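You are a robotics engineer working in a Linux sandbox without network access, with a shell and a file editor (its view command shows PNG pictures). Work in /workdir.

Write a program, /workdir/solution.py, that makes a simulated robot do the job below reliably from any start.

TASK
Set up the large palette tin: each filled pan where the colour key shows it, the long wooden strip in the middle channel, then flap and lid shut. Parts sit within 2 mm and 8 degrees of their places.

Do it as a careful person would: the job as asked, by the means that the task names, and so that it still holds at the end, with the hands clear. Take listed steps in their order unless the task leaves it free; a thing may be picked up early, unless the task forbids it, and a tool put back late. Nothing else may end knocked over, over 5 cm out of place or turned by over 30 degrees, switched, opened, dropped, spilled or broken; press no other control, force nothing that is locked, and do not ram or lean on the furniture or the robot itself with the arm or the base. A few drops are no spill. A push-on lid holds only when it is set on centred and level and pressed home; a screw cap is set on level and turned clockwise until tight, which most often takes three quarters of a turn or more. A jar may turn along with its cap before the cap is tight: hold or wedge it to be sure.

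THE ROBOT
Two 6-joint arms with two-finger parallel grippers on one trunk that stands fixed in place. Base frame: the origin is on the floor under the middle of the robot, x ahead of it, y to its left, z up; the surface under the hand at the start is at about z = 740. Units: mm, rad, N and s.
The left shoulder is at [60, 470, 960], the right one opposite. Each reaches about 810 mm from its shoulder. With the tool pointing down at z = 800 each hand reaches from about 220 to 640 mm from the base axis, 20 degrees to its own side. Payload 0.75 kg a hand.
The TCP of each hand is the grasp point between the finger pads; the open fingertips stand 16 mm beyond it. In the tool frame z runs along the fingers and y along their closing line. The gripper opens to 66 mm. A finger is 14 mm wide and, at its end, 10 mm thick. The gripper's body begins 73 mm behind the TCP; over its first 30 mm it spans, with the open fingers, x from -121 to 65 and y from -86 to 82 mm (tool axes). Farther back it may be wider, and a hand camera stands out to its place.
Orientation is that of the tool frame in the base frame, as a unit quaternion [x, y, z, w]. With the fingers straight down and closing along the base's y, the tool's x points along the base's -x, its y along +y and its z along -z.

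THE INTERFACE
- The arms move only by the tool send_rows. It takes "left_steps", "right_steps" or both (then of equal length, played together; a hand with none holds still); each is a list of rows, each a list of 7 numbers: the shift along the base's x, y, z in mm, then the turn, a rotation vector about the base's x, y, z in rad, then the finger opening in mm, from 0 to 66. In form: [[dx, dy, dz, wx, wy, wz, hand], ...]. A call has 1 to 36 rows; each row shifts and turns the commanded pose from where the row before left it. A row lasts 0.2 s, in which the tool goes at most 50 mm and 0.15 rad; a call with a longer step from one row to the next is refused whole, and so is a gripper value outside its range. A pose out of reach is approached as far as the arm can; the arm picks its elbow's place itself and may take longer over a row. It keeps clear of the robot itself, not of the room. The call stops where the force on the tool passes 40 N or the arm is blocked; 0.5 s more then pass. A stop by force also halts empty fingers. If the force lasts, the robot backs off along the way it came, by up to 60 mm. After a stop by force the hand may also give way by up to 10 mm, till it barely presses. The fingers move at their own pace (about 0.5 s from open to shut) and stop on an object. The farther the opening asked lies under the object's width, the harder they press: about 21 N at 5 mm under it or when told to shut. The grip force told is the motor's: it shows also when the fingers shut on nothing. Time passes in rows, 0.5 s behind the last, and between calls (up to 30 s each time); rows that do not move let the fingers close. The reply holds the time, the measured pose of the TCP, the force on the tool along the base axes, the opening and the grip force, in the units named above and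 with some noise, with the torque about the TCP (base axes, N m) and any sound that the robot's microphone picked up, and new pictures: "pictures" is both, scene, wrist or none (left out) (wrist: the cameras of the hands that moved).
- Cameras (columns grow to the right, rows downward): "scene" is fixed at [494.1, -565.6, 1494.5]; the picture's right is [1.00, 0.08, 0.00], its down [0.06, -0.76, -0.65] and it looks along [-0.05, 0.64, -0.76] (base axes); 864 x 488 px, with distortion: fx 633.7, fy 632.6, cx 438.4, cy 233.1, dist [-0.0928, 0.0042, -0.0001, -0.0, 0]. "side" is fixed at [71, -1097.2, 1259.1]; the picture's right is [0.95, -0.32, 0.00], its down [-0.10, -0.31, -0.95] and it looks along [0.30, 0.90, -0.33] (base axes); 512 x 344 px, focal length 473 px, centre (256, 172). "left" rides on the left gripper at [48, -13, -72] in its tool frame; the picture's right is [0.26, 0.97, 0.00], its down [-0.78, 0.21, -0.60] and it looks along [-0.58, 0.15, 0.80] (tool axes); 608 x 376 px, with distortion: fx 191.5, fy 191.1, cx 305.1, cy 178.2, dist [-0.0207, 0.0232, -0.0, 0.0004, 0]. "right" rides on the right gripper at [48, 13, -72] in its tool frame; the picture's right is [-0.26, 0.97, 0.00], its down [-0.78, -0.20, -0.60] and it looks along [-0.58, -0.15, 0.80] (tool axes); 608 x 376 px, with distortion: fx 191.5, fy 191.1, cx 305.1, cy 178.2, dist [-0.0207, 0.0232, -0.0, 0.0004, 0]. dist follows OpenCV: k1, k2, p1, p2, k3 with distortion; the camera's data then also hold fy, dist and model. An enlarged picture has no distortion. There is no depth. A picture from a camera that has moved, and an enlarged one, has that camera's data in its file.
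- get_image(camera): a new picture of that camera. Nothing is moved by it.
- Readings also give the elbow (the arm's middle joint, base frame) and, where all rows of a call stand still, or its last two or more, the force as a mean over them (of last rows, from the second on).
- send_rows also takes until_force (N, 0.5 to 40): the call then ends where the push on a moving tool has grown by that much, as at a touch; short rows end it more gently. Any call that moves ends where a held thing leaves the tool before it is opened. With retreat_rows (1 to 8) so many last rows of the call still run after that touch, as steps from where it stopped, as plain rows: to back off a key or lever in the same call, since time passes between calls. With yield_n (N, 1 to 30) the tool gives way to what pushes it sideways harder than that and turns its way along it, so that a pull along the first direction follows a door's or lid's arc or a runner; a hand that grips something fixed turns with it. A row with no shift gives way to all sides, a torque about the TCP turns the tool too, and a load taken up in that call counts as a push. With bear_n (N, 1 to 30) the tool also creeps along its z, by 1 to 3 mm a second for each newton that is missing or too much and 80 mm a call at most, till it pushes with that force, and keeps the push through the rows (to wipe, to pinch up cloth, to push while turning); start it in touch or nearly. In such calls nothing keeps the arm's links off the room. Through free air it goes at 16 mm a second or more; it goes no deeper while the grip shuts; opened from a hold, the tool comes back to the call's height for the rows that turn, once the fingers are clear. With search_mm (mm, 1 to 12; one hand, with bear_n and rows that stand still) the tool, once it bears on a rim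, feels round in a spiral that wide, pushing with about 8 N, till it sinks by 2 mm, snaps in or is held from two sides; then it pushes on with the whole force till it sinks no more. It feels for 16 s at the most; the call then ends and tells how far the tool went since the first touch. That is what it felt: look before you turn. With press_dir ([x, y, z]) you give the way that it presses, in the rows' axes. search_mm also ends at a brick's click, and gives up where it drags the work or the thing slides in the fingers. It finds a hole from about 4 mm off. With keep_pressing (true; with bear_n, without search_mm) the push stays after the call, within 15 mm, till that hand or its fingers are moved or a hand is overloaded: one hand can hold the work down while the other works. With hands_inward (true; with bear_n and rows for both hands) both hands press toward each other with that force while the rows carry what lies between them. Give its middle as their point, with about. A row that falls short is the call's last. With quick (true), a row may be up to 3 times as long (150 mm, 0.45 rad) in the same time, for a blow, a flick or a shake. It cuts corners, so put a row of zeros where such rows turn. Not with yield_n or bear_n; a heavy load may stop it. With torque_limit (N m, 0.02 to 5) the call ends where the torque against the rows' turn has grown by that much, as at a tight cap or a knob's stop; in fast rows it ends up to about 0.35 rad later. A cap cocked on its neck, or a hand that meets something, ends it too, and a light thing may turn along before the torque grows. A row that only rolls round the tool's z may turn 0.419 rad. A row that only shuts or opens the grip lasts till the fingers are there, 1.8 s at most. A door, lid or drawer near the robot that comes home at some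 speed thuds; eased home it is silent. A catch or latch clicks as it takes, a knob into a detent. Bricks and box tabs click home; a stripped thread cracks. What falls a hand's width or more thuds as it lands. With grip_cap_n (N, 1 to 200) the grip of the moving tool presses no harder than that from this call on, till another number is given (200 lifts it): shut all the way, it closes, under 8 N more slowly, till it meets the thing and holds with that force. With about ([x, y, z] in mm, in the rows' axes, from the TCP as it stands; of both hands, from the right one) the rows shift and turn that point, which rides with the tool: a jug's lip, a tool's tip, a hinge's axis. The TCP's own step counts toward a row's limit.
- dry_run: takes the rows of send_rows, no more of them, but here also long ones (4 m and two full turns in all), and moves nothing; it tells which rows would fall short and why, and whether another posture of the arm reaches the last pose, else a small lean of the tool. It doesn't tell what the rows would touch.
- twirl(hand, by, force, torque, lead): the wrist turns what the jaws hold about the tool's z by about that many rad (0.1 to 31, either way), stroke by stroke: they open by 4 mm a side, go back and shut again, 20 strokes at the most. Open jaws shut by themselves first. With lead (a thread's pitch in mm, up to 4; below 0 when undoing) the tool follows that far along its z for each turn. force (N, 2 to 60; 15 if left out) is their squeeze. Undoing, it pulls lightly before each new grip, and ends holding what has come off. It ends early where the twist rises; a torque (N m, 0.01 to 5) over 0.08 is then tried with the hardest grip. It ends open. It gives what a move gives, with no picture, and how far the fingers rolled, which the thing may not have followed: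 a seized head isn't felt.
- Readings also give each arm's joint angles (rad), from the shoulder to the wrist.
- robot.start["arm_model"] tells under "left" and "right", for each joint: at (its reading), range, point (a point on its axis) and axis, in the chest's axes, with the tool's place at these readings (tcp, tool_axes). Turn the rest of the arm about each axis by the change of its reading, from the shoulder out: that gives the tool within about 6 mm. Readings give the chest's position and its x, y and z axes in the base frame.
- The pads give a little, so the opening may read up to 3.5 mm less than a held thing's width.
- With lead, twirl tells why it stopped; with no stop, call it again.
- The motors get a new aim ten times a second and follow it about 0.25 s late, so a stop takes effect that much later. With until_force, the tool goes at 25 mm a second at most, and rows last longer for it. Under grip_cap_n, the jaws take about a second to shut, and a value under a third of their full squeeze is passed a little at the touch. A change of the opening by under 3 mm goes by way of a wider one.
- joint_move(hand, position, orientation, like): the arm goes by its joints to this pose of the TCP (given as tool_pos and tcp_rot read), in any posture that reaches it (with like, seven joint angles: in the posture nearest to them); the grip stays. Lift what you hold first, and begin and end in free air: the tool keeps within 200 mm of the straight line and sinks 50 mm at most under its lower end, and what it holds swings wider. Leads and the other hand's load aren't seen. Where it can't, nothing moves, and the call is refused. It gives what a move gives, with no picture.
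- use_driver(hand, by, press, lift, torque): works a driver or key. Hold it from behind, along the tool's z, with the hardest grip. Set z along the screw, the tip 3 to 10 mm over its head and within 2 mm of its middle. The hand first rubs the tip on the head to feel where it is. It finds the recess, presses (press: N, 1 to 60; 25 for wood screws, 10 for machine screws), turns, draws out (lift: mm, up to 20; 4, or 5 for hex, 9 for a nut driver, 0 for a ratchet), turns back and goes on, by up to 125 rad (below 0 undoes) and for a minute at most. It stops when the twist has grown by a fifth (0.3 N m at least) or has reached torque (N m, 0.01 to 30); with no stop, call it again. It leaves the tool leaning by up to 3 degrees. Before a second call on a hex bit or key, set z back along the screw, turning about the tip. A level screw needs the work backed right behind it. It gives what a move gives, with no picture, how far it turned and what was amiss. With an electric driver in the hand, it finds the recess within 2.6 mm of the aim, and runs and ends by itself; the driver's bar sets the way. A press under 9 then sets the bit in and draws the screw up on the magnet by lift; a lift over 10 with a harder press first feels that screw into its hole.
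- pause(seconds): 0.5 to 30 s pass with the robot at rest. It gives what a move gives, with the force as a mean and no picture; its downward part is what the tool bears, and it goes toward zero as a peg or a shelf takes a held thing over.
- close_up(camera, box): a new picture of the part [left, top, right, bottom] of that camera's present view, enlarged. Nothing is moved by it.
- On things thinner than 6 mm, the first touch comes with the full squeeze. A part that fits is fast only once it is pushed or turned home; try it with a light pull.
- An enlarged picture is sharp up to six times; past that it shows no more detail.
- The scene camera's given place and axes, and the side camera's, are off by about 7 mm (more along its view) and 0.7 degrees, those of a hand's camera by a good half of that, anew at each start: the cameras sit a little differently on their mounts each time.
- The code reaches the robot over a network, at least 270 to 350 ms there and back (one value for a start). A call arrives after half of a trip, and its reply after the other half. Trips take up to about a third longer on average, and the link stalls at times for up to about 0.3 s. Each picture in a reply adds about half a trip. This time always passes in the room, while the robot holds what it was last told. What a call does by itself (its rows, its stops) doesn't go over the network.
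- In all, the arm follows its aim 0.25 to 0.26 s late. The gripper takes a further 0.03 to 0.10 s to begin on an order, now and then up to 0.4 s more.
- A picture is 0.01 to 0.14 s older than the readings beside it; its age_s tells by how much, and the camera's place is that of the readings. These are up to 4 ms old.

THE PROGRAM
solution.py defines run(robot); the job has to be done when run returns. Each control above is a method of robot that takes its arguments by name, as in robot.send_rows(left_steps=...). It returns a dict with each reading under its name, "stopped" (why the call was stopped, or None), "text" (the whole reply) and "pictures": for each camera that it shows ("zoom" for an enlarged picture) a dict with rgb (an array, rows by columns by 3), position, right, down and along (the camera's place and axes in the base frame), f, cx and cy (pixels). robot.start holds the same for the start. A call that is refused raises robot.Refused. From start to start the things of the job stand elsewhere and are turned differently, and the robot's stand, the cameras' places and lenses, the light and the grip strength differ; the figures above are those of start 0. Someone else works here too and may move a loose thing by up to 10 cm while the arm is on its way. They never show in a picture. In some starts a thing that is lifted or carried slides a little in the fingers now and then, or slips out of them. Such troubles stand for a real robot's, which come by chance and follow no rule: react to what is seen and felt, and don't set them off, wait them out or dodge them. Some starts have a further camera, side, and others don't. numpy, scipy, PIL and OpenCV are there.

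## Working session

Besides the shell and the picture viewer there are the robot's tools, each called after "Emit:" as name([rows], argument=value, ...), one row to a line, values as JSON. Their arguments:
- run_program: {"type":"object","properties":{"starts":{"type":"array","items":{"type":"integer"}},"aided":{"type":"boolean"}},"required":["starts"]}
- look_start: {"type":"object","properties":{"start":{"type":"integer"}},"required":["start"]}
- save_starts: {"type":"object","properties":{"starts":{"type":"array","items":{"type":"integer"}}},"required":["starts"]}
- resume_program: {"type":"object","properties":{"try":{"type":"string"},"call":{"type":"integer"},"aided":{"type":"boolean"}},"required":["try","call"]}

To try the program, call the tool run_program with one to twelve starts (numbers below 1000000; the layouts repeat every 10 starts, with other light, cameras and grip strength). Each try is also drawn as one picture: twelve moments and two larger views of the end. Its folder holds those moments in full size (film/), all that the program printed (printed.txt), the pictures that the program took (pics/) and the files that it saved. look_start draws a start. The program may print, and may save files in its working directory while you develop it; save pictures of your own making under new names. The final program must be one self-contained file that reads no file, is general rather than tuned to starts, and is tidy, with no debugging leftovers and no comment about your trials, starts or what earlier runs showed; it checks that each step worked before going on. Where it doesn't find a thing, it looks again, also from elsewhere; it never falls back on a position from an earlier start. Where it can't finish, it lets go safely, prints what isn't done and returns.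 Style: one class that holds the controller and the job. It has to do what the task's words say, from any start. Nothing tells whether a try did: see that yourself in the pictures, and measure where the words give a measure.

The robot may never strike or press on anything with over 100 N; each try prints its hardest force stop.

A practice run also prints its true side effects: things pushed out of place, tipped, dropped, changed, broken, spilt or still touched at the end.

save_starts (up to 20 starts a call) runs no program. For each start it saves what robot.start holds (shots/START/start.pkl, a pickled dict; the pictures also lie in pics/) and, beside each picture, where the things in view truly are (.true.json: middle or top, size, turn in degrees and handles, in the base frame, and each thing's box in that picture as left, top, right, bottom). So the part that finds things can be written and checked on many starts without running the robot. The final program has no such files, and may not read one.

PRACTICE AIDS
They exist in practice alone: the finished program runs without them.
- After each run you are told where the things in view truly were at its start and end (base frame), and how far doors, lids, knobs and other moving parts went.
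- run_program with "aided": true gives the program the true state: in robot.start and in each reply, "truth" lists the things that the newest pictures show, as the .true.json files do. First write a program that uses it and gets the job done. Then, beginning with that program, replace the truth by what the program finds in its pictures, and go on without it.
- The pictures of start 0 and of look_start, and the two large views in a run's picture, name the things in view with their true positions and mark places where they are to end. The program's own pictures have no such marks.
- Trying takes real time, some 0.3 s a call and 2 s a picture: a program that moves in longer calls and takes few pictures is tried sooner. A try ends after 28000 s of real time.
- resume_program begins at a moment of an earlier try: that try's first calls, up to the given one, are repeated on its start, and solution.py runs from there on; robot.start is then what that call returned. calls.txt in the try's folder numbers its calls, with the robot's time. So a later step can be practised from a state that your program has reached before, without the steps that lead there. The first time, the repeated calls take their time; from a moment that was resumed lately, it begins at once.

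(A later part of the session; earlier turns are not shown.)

```bash
cd /workdir && cat src/p3_models.py src/p4_motion.py
```

```text
# The tin's frame: origin on the table under its middle, x toward the open lid, z up (mm).
FLOOR, RIM, PITCH, ROW = 2.3, 16.0, 21.53, 25.0
SLOTS = [flat_pose(x, k * PITCH, FLOOR, 0) for x in (-ROW, ROW) for k in range(3, -4, -1)]
CHANNEL = flat_pose(0, 0, FLOOR, 0)
SWATCHES = np.array([(x, k * 19.88, 8.2) for x in (89.25, 131.4) for k in range(3, -4, -1)])
# Half sizes of the loose parts. Their frames lie in the middle of their undersides, x across the tin.
PAN, STRIP, PART_HEIGHT = (15.0, 9.5), (7.5, 74.0), 10.0
# Hinged leaves as they lie open: hinge (x, z), the side they lie on, and the corners of their boxes.
LEAVES = {
    "flap": SimpleNamespace(hinge=(-49.0, 17.0), side=-1, low=(-145, -78.6, 16.2), high=(-49, 78.6, 17.3)),
    "lid": SimpleNamespace(hinge=(52.4, 16.0), side=1, low=(52.7, -83, 7.3), high=(157.6, 83, 16)),
}
# The angle at which a leaf stands by itself.
UPRIGHT = np.radians(96)
# The middle between the fingers' ends, in the tool frame: of the pads, which touch, and of the tips, which show.
FINGERTIP, FINGER_POINT = np.array([0.3, 0.0, 15.4]), np.array([2.7, 0.0, 17.5])
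PAD_HALF_WIDTH, PAD_THICKNESS = 7.0, 10.3
# A finger's sections: from and to how far behind its end, half its width and its thickness there.
FINGER_SECTIONS = ((0, 18, PAD_HALF_WIDTH, PAD_THICKNESS), (18, 36, 14, 16), (36, 60, 22, 26))


def swing(name, angle):
    """The motion, in the tin's frame, of a leaf that is raised by an angle from lying open."""
    leaf = LEAVES[name]
    hinge = pose(position=(leaf.hinge[0], 0, leaf.hinge[1]))
    return hinge @ pose(ry(-leaf.side * angle)) @ inverse(hinge)


def part_box(t, half):
    return t, np.array([-half[0], -half[1], 0]), np.array([*half, PART_HEIGHT])


def corners(box):
    t, low, high = box
    return apply(t, list(product(*zip(low, high))))


def distance_to(box, points):
    """How near the nearest of these points is to a box, along the box's axes."""
    t, low, high = box
    local = (points - t[:3, 3]) @ t[:3, :3]
    return np.maximum(low - local, local - high).max(axis=1).min(initial=np.inf)


def separation(these, those):
    """How far the nearest of these boxes is from those, along the best parting axis; below zero they overlap."""
    def stacked(boxes):
        t, low, high = (np.array(column, float) for column in zip(*boxes))
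        axes = t[:, :3, :3].transpose(0, 2, 1)
        return t[:, :3, 3] + np.einsum("ni,nij->nj", (low + high) / 2, axes), axes, (high - low) / 2

    (a, a_axes, a_half), (b, b_axes, b_half) = stacked(these), stacked(those)
    rough = (np.abs(a[:, None] - b) - np.einsum("ni,nij->nj", a_half, np.abs(a_axes))[:, None]
             - np.einsum("ni,nij->nj", b_half, np.abs(b_axes))).max(axis=2)
    i, j = np.nonzero(rough <= max(rough.min(), 12))
    crossed = np.cross(a_axes[i, :, None], b_axes[j, None]).reshape(-1, 9, 3)
    ways = np.concatenate([a_axes[i], b_axes[j], crossed / (np.linalg.norm(crossed, axis=2, keepdims=True) + 1e-6)], 1)
    spans = np.concatenate([a_axes[i] * a_half[i, :, None], b_axes[j] * b_half[j, :, None]], axis=1)
    gaps = np.abs(np.einsum("nki,ni->nk", ways, a[i] - b[j])) - np.abs(ways @ spans.transpose(0, 2, 1)).sum(axis=2)
    return gaps.max(axis=1).min()


def tin_model(step=3.0):
    """The tin's edges by part: outer rim, inner details, and the two leaves as they lie open."""
    def ends(edges):
        return edges[np.abs(edges[:, 2, 1]) > 0.6]

    rim = [faced(ends(outline(51.85, 83, 8, 16, step)), 1), faced(ends(outline(51.95, 83.1, 8, 15.75, step)), -1)]
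    inner = np.concatenate([faced(flipped(outline(50.3, 81.4, 6.1, 14.85, step)), -1),
                            faced(flipped(outline(49.9, 81.05, 6.1, 15.05, step)), 1)])
    inside = [inner[inner[:, 2, 0] > -0.6]]
    flap = outline(48, 78.6, 8.8, 17.1, step, -97)
    flap = [flap[flap[:, 0, 0] < -58]]
    flap += [segment((-48.9, a, 17.1), (-48.9, b, 17.1), (-1, 0, 0), step) for a, b in ((-69, -60), (-30, 30), (60, 69))]
    lid = np.concatenate([faced(outline(52.5, 83.1, 8.4, 15.9, step, 105.15), 1),
                          faced(outline(52.65, 83.3, 8.4, 15, step, 105.15), -1)])
    lid = [lid[lid[:, 0, 0] > 55]]
    for s in (-1, 1):
        for y in (np.arange(6) - 2.5) * 23.88:
            inside.append(segment((52.33 + s * 1.12, y - 4, 16.1), (52.33 + s * 1.12, y + 4, 16.1), (s, 0, 0), step))
            inside.append(segment((52, y + s * 6.18, 16.1), (52.6, y + s * 6.18, 16.1), (0, s, 0), step))
        for x, y, z in SWATCHES:
            lid.append(segment((x + s * 12.5, y - 7, z), (x + s * 12.5, y + 7, z), (s, 0, 0), 2 * step))
            lid.append(segment((x - 10, y + s * 8.76, z), (x + 10, y + s * 8.76, z), (0, s, 0), 2 * step))
        for x, y, _ in (slot[:3, 3] for slot in SLOTS):
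            rib, rail, channel = y + s * 9.61, x + s * 15.07, np.sign(x) * 7.6
            inside.append(segment((x - 13, rib, 2.45), (x + 13, rib, 2.45), (0, -s, 0), step, (0, -s, 0)))
            inside.append(segment((rail, y - 8, 2.45), (rail, y + 8, 2.45), (-s, 0, 0), step, (-s, 0, 0)))
            if s * x > 0:
                inside.append(segment((channel, y - 8, 2.45), (channel, y + 8, 2.45), (-s, 0, 0), step, (-s, 0, 0)))
    return {name: np.concatenate(rows) for name, rows in dict(rim=rim, inside=inside, flap=flap, lid=lid).items()}


def straight(edges):
    return edges[np.abs(edges[:, 2]).max(axis=1) > 0.99]


def pan_model(step=1.0):
    """A pan's edges: the outside of its white shell, and the inside of its rim against the paint."""
    shell = [faced(outline(14.9, 9.4, 1.5, 10, step), 1), faced(outline(15, 9.5, 1.5, 9.8, step), -1)]
    paint = [faced(flipped(outline(13.75, 8.25, 1.2, 9.6, step)), -1),
             faced(flipped(outline(13.85, 8.35, 1.2, 10, step)), 1)]
    return straight(np.concatenate(shell)), straight(np.concatenate(paint))


def strip_model(step=2.0):
    """The outline of the strip's top, and the foot of the sides that show."""
    return straight(np.concatenate([outline(*STRIP, 0.8, 9.9, step), faced(outline(*STRIP, 0.8, 0.1, step), -1)]))


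def finger_model(gap):
    """The open fingers' silhouettes as the hand's own camera sees them, in the tool frame."""
    rows = []
    for s in (-1, 1):
        def at(x, y, back):
            return FINGER_POINT + (x, s * (gap / 2 + 0.25 + y), -back)
        rows += [segment(at(5.37, 1.71, 1), at(9.74, 10.63, 22), (0, s, 0), 1.0),
                 segment(at(4.2, 0, 0), at(-4.2, 0, 0), (0, -s, 0), 0.8),
                 segment(at(-5.37, 0.04, 1), at(-9.74, 0.88, 22), (0, -s, 0), 1.0)]
    return np.concatenate(rows)


def finger_points(gap, backs):
    """Corners of each finger's cross-sections at these distances from its end, in the tool frame."""
    return np.array([[FINGER_POINT + (x * min(5.2 + 0.3 * back, 22), s * (gap / 2 + y * (1.5 + 0.43 * back)), -back)
                      for back in backs for x in (-1, 1) for y in (0, 1)] for s in (-1, 1)])


def finger_boxes(t, gap):
    """The room that the fingers take up, with the tool at this pose."""
    return [(t, FINGERTIP + (-wide, gap / 2 if s > 0 else -gap / 2 - thick, -back),
             FINGERTIP + (wide, gap / 2 + thick if s > 0 else -gap / 2, -front))
            for front, back, wide, thick in FINGER_SECTIONS for s in (-1, 1)]


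TIN_EDGES, (PAN_SHELL, PAN_PAINT), STRIP_EDGES = tin_model(), pan_model(), strip_model()
RIMS = {half: np.concatenate([outline(*half, 0.5, z, 6)[:, 0] for z in (0, PART_HEIGHT)]) for half in (PAN, STRIP)}
TIN_WALLS = [(np.eye(4), np.array(low), np.array(high)) for low, high in (
    ((-52, 81, 0), (52, 83, RIM)), ((-52, -83, 0), (52, -81, RIM)),
    ((50, -83, 0), (52, 83, RIM)), ((-52, -83, 0), (-50, 83, RIM)))]
TIN_BODY = (np.eye(4), np.array([-52, -83, 0]), np.array([52, 83, RIM]))
# Points on the gripper's body: the finger rail, its housing, the camera, the box opposite to it, the wrist.
BODY = np.concatenate([segment((x, y * s, z), (u, v * s, w), UP, 11)[:, 0]
                       for s in (-1, 1) for (x, y, z), (u, v, w) in (
    ((24, 0, -73), (24, 90, -73)), ((-24, 0, -73), (-24, 90, -73)), ((-29, 85, -73), (29, 85, -73)),
    ((24, 85, -70), (24, 85, -105)), ((-24, 85, -70), (-24, 85, -105)), ((30, 55, -73), (37, 15, -73)),
    ((-30, 55, -73), (-37, 15, -73)), ((46, 24, -60), (68, 24, -77)), ((50, 0, -63), (50, 24, -63)),
    ((64, 0, -74), (64, 24, -74)), ((64, 24, -74), (45, 45, -215)), ((-111, 24, -74), (-50, 20, -108)),
    ((-106, 0, -77), (-106, 24, -77)), ((-106, 24, -77), (-127, 24, -123)), ((-125, 24, -118), (-45, 45, -215)))])


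def body_clear(t, boxes):
    """Whether the gripper's body, with the tool at this pose, keeps off those of the boxes that stand up."""
    body = apply(t, BODY)
    return all(distance_to(box, body) > 7 for box in boxes if abs(box[0][2, 2]) < 0.95)


def cover(view, points, margin):
    """Mark the outline of these points (camera's frame) as not to be measured."""
    hull = cv2.convexHull(np.clip(project(view, points), -5000, 5000).round().astype(np.int32))
    cv2.fillConvexPoly(view.free, hull, 0)
    cv2.polylines(view.free, [hull], True, 0, max(1, round(2 * margin * view.f / 100)))


def top_view(view, camera, z, centre, half, scale):
    """The picture laid out on a level plane (scale mm a pixel; x along columns, y along rows), and its mask."""
    steps = np.arange(-half, half + scale / 2, scale)
    x, y = np.meshgrid(centre[0] + steps, centre[1] + steps)
    points = apply(inverse(camera), np.dstack([x, y, np.full_like(x, z)]))
    pixels = project(view, points)
    shrink = scale * view.f / np.linalg.norm(camera[:3, 3] - (*centre[:2], z))
    image = cv2.GaussianBlur(view.rgb, (0, 0), 0.4 * shrink) if shrink > 1.5 else view.rgb
    valid = (sample(view.free, pixels, nearest=True) > 0) & (points[..., 2] > 20)
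    return SimpleNamespace(rgb=sample(image, pixels), valid=valid, x=x, y=y, z=z, scale=scale)


def best_places(top, layers, score, angles, count, apart):
    """The best (score, level pose) of a pattern in a top view.

    score(band) rates every place, where band(layer, x, y, half_x, half_y) is the mean of a layer over a
    rectangle in the pattern's own frame.
    """
    size = top.x.shape[0]
    middle, found = (size - 1) / 2, []
    for angle in angles:
        warp = cv2.getRotationMatrix2D((middle, middle), np.degrees(angle), 1)
        turned = [cv2.warpAffine(layer.astype(np.float32), warp, (size, size)) for layer in layers]
        means = {}

        def band(layer, x, y, half_x, half_y):
            key = (layer, 2 * round(half_x / top.scale) + 1, 2 * round(half_y / top.scale) + 1)
            if key not in means:
                means[key] = cv2.blur(turned[layer], key[1:], borderType=cv2.BORDER_CONSTANT)
            shift = np.float32([[1, 0, -x / top.scale], [0, 1, -y / top.scale]])
            return cv2.warpAffine(means[key], shift, (size, size))

        rating = score(band)
        rows, columns = np.nonzero((rating > 0) & (rating >= cv2.dilate(rating, np.ones((9, 9)))))
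        for i in np.argsort(-rating[rows, columns])[:count]:
            offset = rz(angle) @ (columns[i] - middle, rows[i] - middle, 0) * top.scale
            found.append((rating[rows[i], columns[i]], top.x.mean() + offset[0], top.y.mean() + offset[1], angle))
    kept = []
    for rating, x, y, angle in sorted(found, reverse=True):
        if len(kept) < count and all(np.hypot(x - t[0, 3], y - t[1, 3]) > apart for _, t in kept):
            kept.append((rating, flat_pose(x, y, top.z, angle)))
    return kept


def tin_places(top):
    """Likely places of the open tin: white flap, grey tray and the lid's two bands of colours."""
    pale = np.log(top.rgb.min(axis=2) + 20)
    colour = (top.rgb.max(axis=2) - top.rgb.min(axis=2)) / (top.rgb.max(axis=2) + 20)

    def score(band):
        def mean(layer, *rectangle):
            return band(layer, *rectangle) / np.maximum(band(2, *rectangle), 0.05)
        flap, tray = (-97, 0, 42, 72), (0, 0, 46, 76)
        beside = [(-97, 90, 42, 6), (-97, -90, 42, 6), (-156, 0, 6, 72), (0, 94, 46, 6), (0, -94, 46, 6)]
        paint = mean(1, 89, 0, 9, 60) + mean(1, 131, 0, 9, 60) - 2 * mean(1, 110, 0, 4, 60)
        contrast = sum(band(2, *b) * (mean(0, *flap) - mean(0, *b) + mean(1, *b)) for b in beside) / 5
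        seen = np.minimum(band(2, *flap), band(2, *tray)) > 0.3
        return seen * (contrast + band(2, 110, 0, 30, 60) * paint - 3 * mean(1, *flap) - 3 * mean(1, *tray)
                       + np.minimum(mean(0, *flap) - mean(0, *tray), 0.15))

    layers = [pale * top.valid, colour * top.valid, top.valid]
    return best_places(top, layers, score, np.radians(np.arange(0, 360, 6)), 5, 10)


def pan_places(top):
    """Likely places of pans: a white rim that stands out on all four sides."""
    pale = np.log(top.rgb.min(axis=2) + 20)

    def score(band):
        weakest, outward = np.inf, 0
        for x, y, half_x, half_y in ((1, 0, 0, 6), (-1, 0, 0, 6), (0, 1, 10, 0), (0, -1, 10, 0)):
            inner, rim, outer = (band(0, x * (14.4 + d), y * (8.9 + d), half_x, half_y) for d in (-2.5, 0, 2.5))
            weakest = np.minimum(weakest, rim - np.minimum(inner, outer))
            outward = outward + (rim - outer) / 4
        return (band(1, 0, 0, 15, 10) > 0.97) * (np.minimum(weakest, outward) - 0.06)

    return best_places(top, [pale, top.valid], score, np.radians(np.arange(0, 180, 7.5)), 30, 12)


def strip_places(top):
    """Likely places of the strip: a bar of wood's colour, of its size, with none round it."""
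    red, green, blue = np.moveaxis(top.rgb + 10, 2, 0)
    wood = (red > 1.35 * blue) & (green > 0.6 * red) & (green < 0.9 * red) & top.valid

    def score(band):
        inside = np.minimum(np.minimum(band(0, 0, 60, 5, 11), band(0, 0, -60, 5, 11)), band(0, 0, 0, 5, 70))
        beside = band(0, 20, 0, 2, 70) + band(0, -20, 0, 2, 70) + band(0, 0, 87, 5, 3) + band(0, 0, -87, 5, 3)
        return inside - beside + 0.3 * band(0, 0, 0, 9, 78) - 0.8

    return best_places(top, [wood], score, np.radians(np.arange(0, 180, 3)), 3, 20)


def colour_at(view, t, half_x, half_y):
    """Median colour of a level patch round a pose in the camera's frame, or None if it is out of sight."""
    x, y = np.meshgrid(np.linspace(-half_x, half_x, 15), np.linspace(-half_y, half_y, 15))
    pixels = project(view, apply(t, np.dstack([x, y, 0 * x])))
    free = sample(view.free, pixels, nearest=True) > 0
    return np.median(sample(view.rgb, pixels)[free], axis=0) if free.mean() > 0.5 else None


def tint(colour, white):
    """A paint's colour against a white beside it, in CIE Lab with lightness weighted down."""
    return cv2.cvtColor(np.clip(0.9 * colour / white, 0, 1).astype(np.float32)[None, None],
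                        cv2.COLOR_RGB2Lab)[0, 0] * (0.7, 1, 1)


def pan_tint(view, t):
    """The tint of the paint in a pan at this pose in the camera's frame, or None if it is out of sight."""
    paint = colour_at(view, shifted(t, 9.4 * t[:3, 2]), 10.5, 5.5)
    rim = project(view, apply(t, outline(14.4, 8.9, 1.2, PART_HEIGHT, 1.0)[:, 0]))[None]
< truncated lines 277-313 >
...low[2], leaf.high[2])[::1 if angle < np.pi / 2 else -1]
    edge = apply(turned, (leaf.hinge[0] + leaf.side * way.radius, way.side * leaf.high[1], under))
    slab = np.stack(np.meshgrid(np.arange(-30, 31, 2), -way.side * np.arange(40), (0, over - under)), axis=-1)
    x, y, z = (slab.reshape(-1, 3) @ turned[:3, :3].T @ axes).T
    upward = np.sign(axes[2, 1]) or 1
    between = upward * y[(z < depth) & (np.abs(x) < PAD_HALF_WIDTH + 0.3 * np.maximum(depth - z - 6, 0))]
    gap = np.ptp(between) + (slack and slack + -np.ptp(between) % 4)
    return pose(axes, edge + axes @ ((0, upward * (between.min() + gap / 2), depth) - FINGERTIP)), gap


def pinch(way, angle, tilt):
    """The tool's pose in the tin's frame with the lid's side wall between the pads, tilted about the hinge."""
    leaf = LEAVES["lid"]
    axes = rot((-way.side * way.lean, 0, 0)) @ ry(angle - tilt) @ tool_axes(way.heading, 0)
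    lowest = SWATCHES[0, 2] + 1.5 + PAD_HALF_WIDTH * abs(axes[2, 0])
    tip = (leaf.hinge[0] + way.radius, way.side * (leaf.high[1] - 0.7), lowest)
    return swing("lid", angle) @ pose(axes, tip - axes @ FINGERTIP)


@cache
def grips(half, final):
    """Ways to hold a part, the plainest first: to seat it in the tin, or else just to move it."""
    leans = (0, -7, 7, -14, 14, -20, 20, 26) + (() if final else (32, 38, 43))
    ways = [SimpleNamespace(hold=grip(turn, np.radians(lean), SHALLOW if final else DEEP, share * length), half=half,
                            width=2 * width, cost=(lean / 25) ** 2 + 6 * share ** 2)
            for turn, length, width in ((0, *half), (np.pi / 2, *half[::-1])) if 2 * width < OPEN
            for lean in leans for share in (0, 0.25, -0.25, 0.5, -0.5)]
    return sorted(ways, key=lambda way: way.cost)


def over(t):
    """The pose above this one at which the tool crosses the table."""
    return shifted(t, (0, 0, max(CARRY - t[2, 3], 20)))


def camera_pose(picture):
    """The camera's pose as the readings give it."""
    u, _, v = np.linalg.svd(np.array([picture["right"], picture["down"], picture["along"]], float).T)
    return pose(u @ v, picture["position"])


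class PaletteJob:
    """Fills the palette tin and shuts it. Poses are true ones: readings corrected by the calibration."""

    def __init__(self, robot):
        self.robot = robot
        self.reading = robot.start
        chest = np.array(robot.start["chest position"], float)
        self.shoulder = {hand: chest + robot.start["arm_model"][hand]["point"][1] for hand in HANDS}
        self.aim = {hand: self.read_pose(hand) for hand in HANDS}
        self.gap = {hand: OPEN for hand in HANDS}
        # How far each joint's command leads it while it moves backward and forward.
        self.lag = {hand: np.array([JOINT_SAG - JOINT_BAND, JOINT_SAG + JOINT_BAND]) for hand in HANDS}
        self.lens = {hand: robot.start["pictures"][hand] for hand in HANDS}
        self.nominal_mount = {hand: inverse(self.aim[hand]) @ camera_pose(self.lens[hand]) for hand in HANDS}
        # Calibration: joint offsets and camera mount of each arm, then x, y and yaw of each stand of the tin.
        self.state = np.zeros(24)
        self.doubt = np.diag(np.r_[ARM_DOUBT, ARM_DOUBT] ** 2)
        self.sightings = []
        self.card_foot = NEAREST_CARD
        self.angle = {name: 0.0 for name in LEAVES}
        self.key = {}
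        self.ground = np.full(GROUND.shape, np.nan)
        self.bare = np.zeros(GROUND.shape[:2], bool)
        self.loose = []
        self.seated = {}
        self.held = {hand: None for hand in HANDS}

    # ---- Where things are -------------------------------------------------------------------------

    def read_pose(self, hand):
        return pose(Rotation.from_quat(self.reading[hand + "_tcp_rot"]).as_matrix(), self.reading[hand + "_tool_pos"])

    def motors(self, hand):
        return joints_for(self.shoulder[hand], self.read_pose(hand))

    @staticmethod
    def part(hand):
        """Where an arm's numbers lie in the calibration."""
        return np.arange(12) + 12 * HANDS.index(hand)

    def tool(self, hand, motors=None, state=None):
        state = self.state if state is None else state
        motors = self.motors(hand) if motors is None else motors
        return forward(self.shoulder[hand], motors + state[self.part(hand)[:6]])

    def motors_for(self, hand, t):
        return joints_for(self.shoulder[hand], t) - self.state[self.part(hand)[:6]]

    def mount(self, hand, state=None):
        numbers = (self.state if state is None else state)[self.part(hand)[6:]]
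        return self.nominal_mount[hand] @ pose(rot(numbers[3:]), numbers[:3])

    def camera(self, hand, motors=None, state=None):
        return self.tool(hand, motors, state) @ self.mount(hand, state)

    @property
    def stands(self):
        """In how many places the tin has been seen to stand."""
        return (len(self.state) - 24) // 3

    def tin(self, state=None, stand=-1):
        x, y, yaw = (self.state if state is None else state)[24:].reshape(-1, 3)[stand]
        return flat_pose(x, y, TABLE, yaw)

    def leaf_box(self, name, angle=None):
        """A leaf's box in the tin's frame."""
        leaf = LEAVES[name]
        return swing(name, self.angle[name] if angle is None else angle), np.array(leaf.low), np.array(leaf.high)

    def tin_boxes(self):
        """The tin's walls, its leaves and the parts seated in it, in its frame."""
        return TIN_WALLS + [self.leaf_box(name) for name in LEAVES] + [
            part_box(CHANNEL, STRIP) if place == "strip" else part_box(SLOTS[place], PAN) for place in self.seated]

    def obstacles(self, without=None):
        boxes = [(self.tin() @ t, low, high) for t, low, high in self.tin_boxes()] if self.stands else []
        return boxes + [part_box(thing.pose, thing.half) for thing in self.loose if thing is not without]

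    # ---- What the arms can do ---------------------------------------------------------------------

    def reachable(self, hand, t):
        return in_range(self.motors_for(hand, t))

    def room_clear(self, t, gap, lowest=BODY_HEIGHT):
        """Whether a hand at this pose keeps off the table, the robot's deck and the standing colour key."""
        body = apply(t, BODY)
        x, _, z = np.vstack([body, apply(t, finger_points(gap, (0, 60)).reshape(-1, 3))]).T
        return (body[:, 2].min() > TABLE + lowest
                and not np.any((x < DECK[0]) & (z < DECK[1]))
                and np.all(x < self.card_foot + CARD_LEAN * (z - TABLE) - 8))

    @staticmethod
    def things_clear(t, gap, boxes, margin, load=None):
        """Whether the hand, and the part that it holds, keep a margin from these boxes."""
        moving = finger_boxes(t, gap) + ([part_box(t @ load.hold, load.half)] if load else [])
        return not boxes or (separation(moving, boxes) >= margin and body_clear(t, boxes))

    def line(self, hand, start, end, step=28.0):
        """Poses from start to end: the wrist goes straight, and the TCP's height changes evenly."""
        shoulder = self.shoulder[hand]
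        a, b = joints_for(shoulder, start), joints_for(shoulder, end)
        wrists = [t[:3, 3] - HAND * t[:3, 2] for t in (start, end)]

        def at(u):
            t = forward(shoulder, a + u * (b - a))
            t[:3, 3] = (1 - u) * wrists[0] + u * wrists[1] + HAND * t[:3, 2]
            t[2, 3] = (1 - u) * start[2, 3] + u * end[2, 3]
            return t

        probes = [at(u) for u in np.linspace(0, 1, 7)]
        steps = np.array([difference(q, p) for p, q in zip(probes, probes[1:])])
        count = 6 * max(np.linalg.norm(steps[:, :3], axis=1).max() / step,
                        np.linalg.norm(steps[:, 3:], axis=1).max() / 0.135)
        count = max(1, int(np.ceil(count)))
        return [at(u) for u in np.arange(1, count + 1) / count]

    def route(self, hand, end):
        """Poses that take the hand to a pose, as low over the table as is clear; None if no way is found."""
        start, load, boxes = self.tool(hand), self.held[hand], self.obstacles()
        gap = max(self.gap[hand], self.reading[hand + "_finger_gap"])

        def raised(t, z):
            return shifted(t, (0, 0, max(0.0, z - t[2, 3])))

        def drawn_in(t, amount):
            toward = unit((np.array([330.0, self.shoulder[hand][1] * 0.4, t[2, 3]]) - t[:3, 3]) + 1e-6)
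            return shifted(t, amount * toward)

        for height, inward in ((0, 0), (0, 40), (15, 40), (0, 90), (50, 90), (110, 0), (110, 90), (160, 150)):
            a, b = raised(start, CARRY + height), raised(end, CARRY + height)
            stops = [a, drawn_in(a, inward), drawn_in(b, inward), b] if inward else [a, b]
            legs = [self.line(hand, p, q, 20) for p, q in zip(stops, stops[1:])]
            if all(self.reachable(hand, t) and self.room_clear(t, gap) and self.things_clear(t, gap, boxes, 3, load)
                   for leg in legs for t in leg[:-1]):
                stops = [start] + stops + [end]
                return [t for p, q in zip(stops, stops[1:]) if np.abs(difference(q, p)).max() > 1e-3
                        for t in self.line(hand, p, q)] or [end]
        return None

    # ---- Moving -----------------------------------------------------------------------------------

    def anchor(self, hand, t):
        """Set the commanded pose outright, so that later rows start from a known pose."""
        self.reading = self.robot.joint_move(hand=hand, position=t[:3, 3].tolist(),
                                             orientation=Rotation.from_matrix(t[:3, :3]).as_quat().tolist())
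        self.aim[hand] = t

    def command(self, hand, aims, gaps=(), **options):
        """Play these commanded joint angles (and gaps), a row each. Returns whether the call ran to its end."""
        rows = []
        for index, aim in enumerate(aims):
            self.gap[hand] = gaps[index] if index < len(gaps) else self.gap[hand]
            t = forward(self.shoulder[hand], aim)
            step = difference(t, self.aim[hand])
            count = int(max(np.linalg.norm(step[:3]) / 49, np.linalg.norm(step[3:]) / 0.148)) + 1
            rows += [[*(step / count), float(self.gap[hand])]] * count
            self.aim[hand] = t
        for first in range(0, len(rows), 36):
            self.reading = self.robot.send_rows(**{hand + "_steps": rows[first:first + 36]}, **options)
            if self.reading["stopped"] or "out of reach" in self.reading["text"]:
                self.aim[hand] = self.read_pose(hand)
                self.reading = self.robot.send_rows(**{hand + "_steps": [[0, 0, 12, 0, 0, 0, self.gap[hand]]] * 3})
                self.anchor(hand, self.read_pose(hand))
                return False
        return True

    def commanded(self, hand):
        return joints_for(self.shoulder[hand], self.aim[hand])

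    def follow(self, hand, path, rest=1, gaps=()):
        """Take the joints along a path, each commanded ahead by its friction and sag."""
        previous = self.motors(hand)
        lead = self.commanded(hand) - previous
        backward, ahead = self.lag[hand]
        aims, way = [], np.zeros(6)
        for q in path:
            moving = np.abs(q - previous) > 5e-4
            way = np.where(moving, q - previous, way)
            wanted = np.where(moving, np.where(q > previous, ahead, backward), lead)
            if not aims and np.abs(wanted - lead).max() > 0.012:
                aims.append(previous + lead + 0.75 * (wanted - lead))
            lead, previous = wanted, q
            aims.append(q + lead)
        done = self.command(hand, aims + aims[-1:] * rest, [self.gap[hand]] * (len(aims) - len(path)) + list(gaps))
        if done and len(path) > 2:
            lead, last = self.commanded(hand) - self.motors(hand), path[-1] - path[-3]
            for side, sign in enumerate((-1, 1)):
                clear = (sign * last > 0.008) & (np.abs(lead - self.lag[hand][side]) < 0.02)
                self.lag[hand][side] += 0.2 * clear * (lead - self.lag[hand][side])
        return done

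    def go(self, hand, end, step=28.0, rest=1):
        """Move straight to a pose."""
        return self.follow(hand, [self.motors_for(hand, t) for t in self.line(hand, self.tool(hand), end, step)], rest)

    def travel(self, hand, end):
        """Move to a pose round what is in the way."""
        other = HANDS[1 - HANDS.index(hand)]
        if np.linalg.norm(self.tool(other)[:3, 3] - PARKED[other][:3, 3]) > 40:
            self.park(other)
        path = self.route(hand, end)
        return path is not None and self.follow(hand, [self.motors_for(hand, t) for t in path], rest=2)

    def park(self, hand):
        path = self.route(hand, PARKED[hand])
        if path is None or not self.follow(hand, [self.motors_for(hand, t) for t in path]):
            raise RuntimeError(f"the {hand} hand found no clear way back")

    def set_gap(self, hand, gap, **options):
        self.gap[hand] = gap
        self.command(hand, [self.commanded(hand)] * 2, **options)
        return self.reading[hand + "_finger_gap"]

    def settle(self, hand, target, points, tolerance, tries=14):
        """Bring points of the tool to where the target pose has them, within (level, height) tolerances.

        The joints stick and slip, so the same short approach from above is repeated until one ends well.
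        """
        goal = self.motors_for(hand, target)
        downward = goal - self.motors_for(hand, shifted(target, (0, 0, 5)))
        run = RUN_UP * np.r_[1, 1, 1, np.where(downward[3:] < 0, -1, 1)]
        backward, ahead = self.lag[hand]
        coming, going = np.where(run > 0, ahead, backward), np.where(run > 0, backward, ahead)
        for attempt in range(tries):
            start = goal - run + going
            if not self.command(hand, [start, start] + [goal - u * run + coming for u in (0.7, 0.42, 0.18, 0, 0, 0)]):
                return False
            miss = np.atleast_2d(apply(self.tool(hand), points) - apply(target, points))
            ease = 1 + max(0, attempt - 5) / 6
            if np.all(np.c_[np.hypot(*miss.T[:2]), np.abs(miss[:, 2])] < ease * np.array(tolerance)):
                return True
            coming = coming + (goal - self.motors(hand)) / (attempt + 1.6)
        return False

    def sink(self, hand, point, shift):
        """After settle, lower a point of the tool by a short shift, moving as few joints as can be."""
        t, origins, axes = arm_frames(self.shoulder[hand], self.motors(hand) + self.state[self.part(hand)[:6]])
        used = [1, 3, 4, 5]
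        jacobian = np.c_[np.cross(axes, apply(t, point) - origins), 25 * axes][used].T
        change = np.zeros(6)
        change[used] = np.linalg.lstsq(jacobian, np.r_[shift, 0, 0, 0], rcond=None)[0]
        start, count = self.commanded(hand), max(2, round(np.linalg.norm(shift) / 2.5))
        return self.command(hand, [start + change * min(1, k / count) for k in range(1, count + 3)])
```

```bash
cd /workdir && sed -n 270,320p src/p3_models.py; cat src/p5_seeing.py
```

```text
                        cv2.COLOR_RGB2Lab)[0, 0] * (0.7, 1, 1)


def pan_tint(view, t):
    """The tint of the paint in a pan at this pose in the camera's frame, or None if it is out of sight."""
    paint = colour_at(view, shifted(t, 9.4 * t[:3, 2]), 10.5, 5.5)
    rim = project(view, apply(t, outline(14.4, 8.9, 1.2, PART_HEIGHT, 1.0)[:, 0]))[None]
    whites = sample(view.rgb, rim)[sample(view.free, rim, nearest=True) > 0]
    if paint is None or len(whites) < 20:
        return None
    return tint(paint, whites[np.argsort(whites.min(axis=1))[len(whites) * 2 // 3:]].mean(axis=0))


def square(t, half_x, half_y):
    """The corners of a rectangle round a pose."""
    return apply(t, [(x, y, 0) for x in (-half_x, half_x) for y in (-half_y, half_y)])


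# The cells of the map of the table.
GROUND = np.dstack(np.broadcast_arrays(*np.meshgrid(np.arange(150.0, 800, 4), np.arange(-600.0, 600, 4)), TABLE))
# The middle of the part of a hand's picture that the fingers leave free.
SIGHT = unit((0, -0.55, 1))
# What the calibrated arm's model still misses in the camera's place (mm) and turn (rad).
WOBBLE = np.array([0.35, 0.35, 0.35, 0.002, 0.002, 0.002])


def grip(turn, lean, depth, along=0.0):
    """A part's pose in the tool frame, for a tool of this heading and lean whose pads reach so deep down it."""
    axes = tool_axes(turn, lean)
    middle = rz(turn) @ (along + 4 * np.sin(lean), 0, PART_HEIGHT - depth + PAD_HALF_WIDTH * abs(np.sin(lean)))
    return inverse(pose(axes, middle - axes @ FINGERTIP))


def both_ways(t):
    return t, t @ flat_pose(0, 0, 0, np.pi)


def straddle(name, way, angle, depth, slack):
    """The tool's pose in the tin's frame, and its gap, with a leaf's side edge lying on the lower finger."""
    leaf, turned = LEAVES[name], swing(name, angle)
    outward = leaf.side * swing(name, np.pi / 2 + way.roll * (angle - np.pi / 2))[:3, 0]
    along = way.flip * unit(outward - way.axis * (outward @ way.axis))
    axes = np.c_[along, np.cross(way.axis, along), way.axis]
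    under, over = (leaf.low[2], leaf.high[2])[::1 if angle < np.pi / 2 else -1]
    edge = apply(turned, (leaf.hinge[0] + leaf.side * way.radius, way.side * leaf.high[1], under))
    slab = np.stack(np.meshgrid(np.arange(-30, 31, 2), -way.side * np.arange(40), (0, over - under)), axis=-1)
    x, y, z = (slab.reshape(-1, 3) @ turned[:3, :3].T @ axes).T
    upward = np.sign(axes[2, 1]) or 1
    between = upward * y[(z < depth) & (np.abs(x) < PAD_HALF_WIDTH + 0.3 * np.maximum(depth - z - 6, 0))]
    gap = np.ptp(between) + (slack and slack + -np.ptp(between) % 4)
    return pose(axes, edge + axes @ ((0, upward * (between.min() + gap / 2), depth) - FINGERTIP)), gap

    # ---- Looking and calibrating ------------------------------------------------------------------

    def view_of(self, hand, points, margin=1.5):
        """An enlarged picture round these points from a hand's camera, with the fingers masked."""
        lens, camera = self.lens[hand], self.camera(hand)
        local = apply(inverse(camera), points)
        flat = local[:, :2] / np.maximum(local[:, 2:], 20)
        off_axis = np.minimum(np.sum(flat ** 2, axis=1, keepdims=True), 2.5)
        flat *= 1 + lens["dist"][0] * off_axis + lens["dist"][1] * off_axis ** 2
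        pixels, size = lens["f"] * flat + (lens["cx"], lens["cy"]), np.array(lens["rgb"].shape[1::-1])
        low, high = np.clip([pixels.min(axis=0), pixels.max(axis=0)], 0, size * (1, 0.6))
        half = size * np.clip(((high - low) / size).max() / 2, 1 / 12, 0.32)
        middle = np.clip((low + high) / 2, half, size - half)
        box = np.r_[middle - half, middle + half].round().astype(int).tolist()
        view = make_view(self.robot.close_up(camera=hand, box=box)["pictures"]["zoom"])
        view.hand, view.motors = hand, self.motors(hand)
        if margin:
            for backs in ((0, 50), (50, 80)):
                for finger in finger_points(self.reading[hand + "_finger_gap"], backs):
                    cover(view, apply(inverse(self.mount(hand)), finger), margin)
        return view

    def eye(self, view, state=None):
        """The camera's pose when the view was taken."""
        return self.camera(view.hand, view.motors, state)

    def look_from(self, hand, point, distance, heading, lean=0.0):
        """Take a hand's camera to see a point, as nearly from this distance, heading and lean as it can."""
        options = product((1, 1.25, 1.6), (0, 0.3, -0.3, 0.6, -0.6, 1, -1, 1.6, -1.6), np.arange(-3, 6) * 0.14)
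        boxes = self.obstacles()
        for far, turn, tip in sorted(options, key=lambda o: 2 * o[0] + abs(o[1]) + 1.5 * abs(o[2] - lean)):
            axes = tool_axes(heading + turn, tip)
            t = pose(axes, point - axes @ apply(self.mount(hand), far * distance * SIGHT))
            if (t[2, 3] > CARRY - 5 and self.reachable(hand, t) and self.room_clear(t, OPEN)
                    and self.things_clear(t, OPEN, boxes, 10) and self.travel(hand, t)):
                return True
        return False

    def sighting(self, hand, measured, predict):
        """A pose measured in a hand's camera, with predict(state) for what the calibration makes of it."""
        used = np.r_[self.part(hand), np.arange(24, len(self.state))[-3:]]
        return SimpleNamespace(pose=measured, predict=predict, used=used, noise=None)

    def weigh(self, sighting):
        """How the prediction misses a sighting, in its axes, and how that changes with the calibration."""
        def miss(state):
            t = inverse(sighting.pose) @ sighting.predict(state)
            return np.r_[t[:3, 3], rotvec(t)]

        now, slope = miss(self.state), np.zeros((6, len(self.state)))
        for i in sighting.used:
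            slope[:, i] = (miss(self.state + 1e-5 * (np.arange(len(self.state)) == i)) - now) / 1e-5
        return now, slope

    def unsure(self, hand, predict):
        """The doubt (mm and rad, its own axes) in a pose that the calibration predicts."""
        _, slope = self.weigh(self.sighting(hand, predict(self.state), predict))
        return np.sqrt(np.diag(slope @ self.doubt @ slope.T))

    def surprise(self, sighting):
        miss, slope = self.weigh(sighting)
        return miss @ np.linalg.solve(slope @ self.doubt @ slope.T + sighting.noise, miss)

    def learn(self, sighting):
        """Fit the calibration anew to its first and its latest sightings."""
        self.sightings.append(sighting)
        del self.sightings[20:-20]
        prior = np.r_[ARM_DOUBT, ARM_DOUBT, np.tile((1e4, 1e4, 1e2), self.stands)] ** -2
        for _ in range(8):
            information, pull = np.diag(prior), -prior * self.state
            for seen in self.sightings:
                miss, slope = self.weigh(seen)
                weight = np.linalg.inv(seen.noise)
                weight /= 1 + miss @ weight @ miss / 40
                information += slope.T @ weight @ slope
                pull -= slope.T @ weight @ miss
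            self.doubt = np.linalg.inv(information)
            self.state = self.state + self.doubt @ pull
            if pull @ self.doubt @ pull < 2:
                break

    def find_fingers(self, hand):
        """Calibrate where the hand's camera sits, from the fingers' outlines."""
        def predict(state):
            return inverse(self.mount(hand, state))

        edges = finger_model(self.reading[hand + "_finger_gap"])
        view = self.view_of(hand, square(self.tool(hand) @ pose(position=(0, 0, 8)), 22, 50), margin=0)
        fits = [fit_pose([view], lambda eye: edges, inverse(self.nominal_mount[hand]) @ pose(position=shift),
                         ARM_DOUBT[6:], (5, 3, 1.5, 0.7, 0.5), "lit") for shift in product((0, -6, 6), repeat=3)]
        fit = max(fits, key=lambda f: f.count)
        if fit.share > 0.78:
            sighting = self.sighting(hand, fit.pose, predict)
            sighting.noise = fit_noise(fit, 0.3 * WOBBLE)
            self.learn(sighting)
        return fit.share > 0.78

    # ---- Seeing the tin ---------------------------------------------------------------------------

    def fit_tin(self, view, guess, spread, coarse):
        """Fit the tin from a guess, on its outline over the coarse reaches and then on all its edges."""
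        lying = [name for name in LEAVES if self.angle[name] == 0]
        outer = np.concatenate([TIN_EDGES[name] for name in ["rim"] + lying])
        every = np.concatenate([outer, TIN_EDGES["inside"]])
        boxes = [(t, low + 0.5, high - (0.5, 0.5, 1)) for t, low, high in TIN_WALLS] + self.tin_boxes()[4:]
        if coarse:
            guess = fit_pose([view], lambda eye: showing(outer, eye, boxes), guess, spread, coarse).pose
        return fit_pose([view], lambda eye: showing(every, eye, boxes), guess, spread, (2, 1, 0.6))

    def search_tin(self, view):
        """Fit the tin wherever it is in the view."""
        camera, spread = self.eye(view), (25, 25, 15, 0.06, 0.06, 0.15)
        ray = camera[:3, :3] @ SIGHT
        top = top_view(view, camera, TABLE + 12, camera[:3, 3] + ray * (TABLE - camera[2, 3]) / ray[2], 330, 3.0)
        fits = [self.fit_tin(view, inverse(camera) @ shifted(t, (0, 0, -12)), spread, (12, 8, 5, 3))
                for _, t in tin_places(top)]
        if fits:
            fit = self.fit_tin(view, max(fits, key=lambda f: f.count).pose, spread, (4, 3, 2))
            return fit if fit.share > 0.75 and fit.count > 200 else None

    def see_tin(self, view, search=False):
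        """The tin's pose as this view gives it, or None. The calibration learns from it."""
        def in_camera(stand):
            return lambda state: inverse(self.eye(view, state)) @ self.tin(state, stand)

        def sighted():
            sighting = self.sighting(view.hand, fit.pose, in_camera(self.stands - 1))
            sighting.noise = fit_noise(fit, WOBBLE)
            return sighting

        fit = None
        if self.stands:
            guess = in_camera(-1)(self.state)
            spread = self.unsure(view.hand, in_camera(-1)) + (4, 4, 0.8, 0.004, 0.004, 0.04)
            fit = self.fit_tin(view, guess, spread, ())
            if fit.share < 0.85:
                fit = max(fit, self.fit_tin(view, guess, spread, (9, 6, 4)), key=lambda f: f.count)
            fit = fit if fit.share > 0.66 and fit.count > 60 else None
        if search and fit is None:
            fit = self.search_tin(view)
        if fit is None:
            return None
        if not self.stands or self.surprise(sighted()) > 40:
            t = self.eye(view) @ fit.pose
            self.state = np.r_[self.state, t[0, 3], t[1, 3], yaw_of(t)]
        self.learn(sighted())
        return self.eye(view) @ fit.pose

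    def inward(self, hand):
        """The heading from a hand's own side of the table to the other."""
        return -np.sign(self.shoulder[hand][1]) * np.pi / 2

    def find_tin(self, hand):
        """Look over the table from one place after another till the tin is found."""
        middle = self.tin()[:3, 3] if self.stands else np.array([420.0, 0.0, TABLE])
        side = np.sign(self.shoulder[hand][1])
        for turn, (x, y) in product((1, 0.4), ((0, 0), (0, 100), (0, -100), (0, 200), (-60, 50), (60, -50))):
            point = middle + (x, side * y, 0)
            if self.look_from(hand, point, 350, turn * self.inward(hand)):
                view = self.view_of(hand, square(pose(position=point), 240, 150), margin=4)
                if self.see_tin(view, search=True) is not None:
                    return
        raise RuntimeError("the tin was not found")

    def calibrate(self, hand):
        """Find the arm's and its camera's true geometry by looking at the tin from all round."""
        self.find_tin(hand)
        placed_fingers, inward = self.find_fingers(hand), self.inward(hand)
        for distance, turn, lean in ((290, 0, 0.1), (250, -1, -0.3), (210, 0.5, 0.6), (190, 1, 0), (160, 1, 0.45)):
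            tin = self.tin()
            if self.look_from(hand, tin[:3, 3], distance, turn * inward, lean):
                self.see_tin(self.view_of(hand, square(tin, 110, 100), margin=3), search=True)
                placed_fingers = placed_fingers or self.find_fingers(hand)
        if not placed_fingers:
            raise RuntimeError(f"the {hand} hand's fingers could not be made out in its camera")

    def read_key(self, hand):
        """Read the colours from the key inside the lid."""
        for turn in (0, 0.4, -0.4, 1.0):
            card = self.tin() @ pose(position=SWATCHES.mean(axis=0))
            if self.look_from(hand, card[:3, 3], 270, wrap(yaw_of(card), np.pi) + turn, 0.1):
                view = self.view_of(hand, square(card, 75, 95))
                tin = self.see_tin(view)
                for place, swatch in enumerate(SWATCHES if tin is not None else ()):
                    colour, white = (colour_at(view, inverse(self.eye(view)) @ tin @ pose(position=spot), 7, 5)
                                     for spot in (swatch, swatch - (20, 0, 0)))
                    if colour is not None and white is not None:
                        self.key[place] = tint(colour, white)
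            if len(self.key) == len(SLOTS):
                return
        raise RuntimeError("the colour key could not be read")

    # ---- Seeing the loose parts -------------------------------------------------------------------

    @staticmethod
    def fit_part(view, half, guess, spread, reaches, boxes=()):
        """Fit a pan or the strip. The boxes, in its frame, hide what lies behind them."""
        if half == STRIP:
            return fit_pose([view], lambda eye: showing(STRIP_EDGES, eye, boxes), guess, spread, reaches, "warm")
        edges = np.concatenate([PAN_SHELL, PAN_PAINT])
        return fit_pose([view], lambda eye: showing(edges, eye, boxes), guess, spread, reaches)

    def parts_in(self, view, centre, half_size, scale):
        """The pans and the strip that lie on the table round a point, as this view shows them."""
        camera, tin = self.eye(view), self.tin()
        top = top_view(view, camera, TABLE + PART_HEIGHT, centre, half_size, scale)
        spread, found = (3, 3, 1.5, 0.006, 0.006, 0.12), []
        for half, places in ((PAN, pan_places(top)), (STRIP, strip_places(top))):
            for rating, t in places:
                t = shifted(t, (0, 0, -PART_HEIGHT))
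                boxes = [(inverse(t) @ tin @ box, low, high) for box, low, high in self.tin_boxes()]
                x, y, _ = apply(inverse(tin), t[:3, 3])
                if rating < 0.28 or (abs(y) < 88 and -55 < x < 163):
                    continue
                fit = self.fit_part(view, half, inverse(camera) @ t, spread, (3, 3, 2), boxes)
                t = camera @ fit.pose
                colour = pan_tint(view, fit.pose) if half == PAN else 0
                if fit.share > 0.42 and colour is not None:
                    found.append(SimpleNamespace(pose=flat_pose(*t[:3, 3], yaw_of(t)), half=half, tint=colour,
                                                 rating=rating))
        return found

    def note(self, found):
        """Add what was found to the loose parts, or update the part that is known there."""
        for new in sorted(found, key=lambda thing: thing.rating):
            same = [old for old in self.loose if old.half == new.half
                    and (new.half == STRIP or np.linalg.norm(old.pose[:2, 3] - new.pose[:2, 3]) < 16)]
            if same:
                vars(same[0]).update(vars(new))
            else:
                self.loose.append(SimpleNamespace(**vars(new), place="strip", hold=None, tries=0))

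    def scan(self, hand, point, heading, distance=330):
        """Look at a stretch of the table, and note the parts on it and its colours."""
        if not self.look_from(hand, point, distance, heading):
            return
        reach = distance / 330
        view = self.view_of(hand, square(flat_pose(*point, heading), 75 * reach, 130 * reach))
        self.see_tin(view)
        self.note(self.parts_in(view, point, 175 * reach, 0.7))
        pixels = project(view, apply(inverse(self.eye(view)), GROUND))
        seen = cv2.erode(sample(view.free, pixels, nearest=True), np.ones((3, 3))) > 0
        self.ground[seen] = sample(cv2.GaussianBlur(view.rgb, (0, 0), 2), pixels)[seen]

    def survey(self, shift=(0, 0)):
        """Look over all the table round the tin afresh."""
        self.loose, self.ground[:] = [], np.nan
        middle = self.tin()[1, 3]
        for hand in sorted(HANDS, key=lambda h: -np.linalg.norm(self.tool(h)[:3, 3] - PARKED[h][:3, 3])):
            side = np.sign(self.shoulder[hand][1])
            for x in (275, 385, 495, 605):
                self.scan(hand, np.array([x + shift[0], middle + side * (125 + shift[1]), TABLE]), -0.26 * side)
        self.map_table()
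        self.assign()

    def map_table(self):
        """Mark where the table is bare, and find the foot of the standing key behind it."""
        shade = np.log(self.ground + 10)
        hue = shade - shade.mean(axis=2, keepdims=True)
        x, y, _ = np.moveaxis(apply(inverse(self.tin()), GROUND), 2, 0)
        beside = (np.abs(x) < 130) & (np.abs(np.abs(y) - 130) < 35)
        self.bare = (np.linalg.norm(hue - np.nanmedian(hue[beside], axis=0), axis=2) < 0.1)
        share = self.bare[np.abs(GROUND[:, 0, 1] - self.tin()[1, 3]) < 170].mean(axis=0)
        self.card_foot = max(GROUND[0, share > 0.25, 0].max(initial=0), NEAREST_CARD - 30)

    def assign(self):
        """Give each known pan the open place whose colour on the key suits it."""
        pans = [thing for thing in self.loose + list(self.held.values()) if thing and thing.half == PAN]
        places = [place for place in self.key if place not in self.seated]
        cost = np.array([[np.linalg.norm(pan.tint - self.key[place]) for place in places] for pan in pans])
        for pan in pans:
            pan.place = None
        for row, column in zip(*linear_sum_assignment(cost.reshape(len(pans), len(places)))):
            pans[row].place = places[column]
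```

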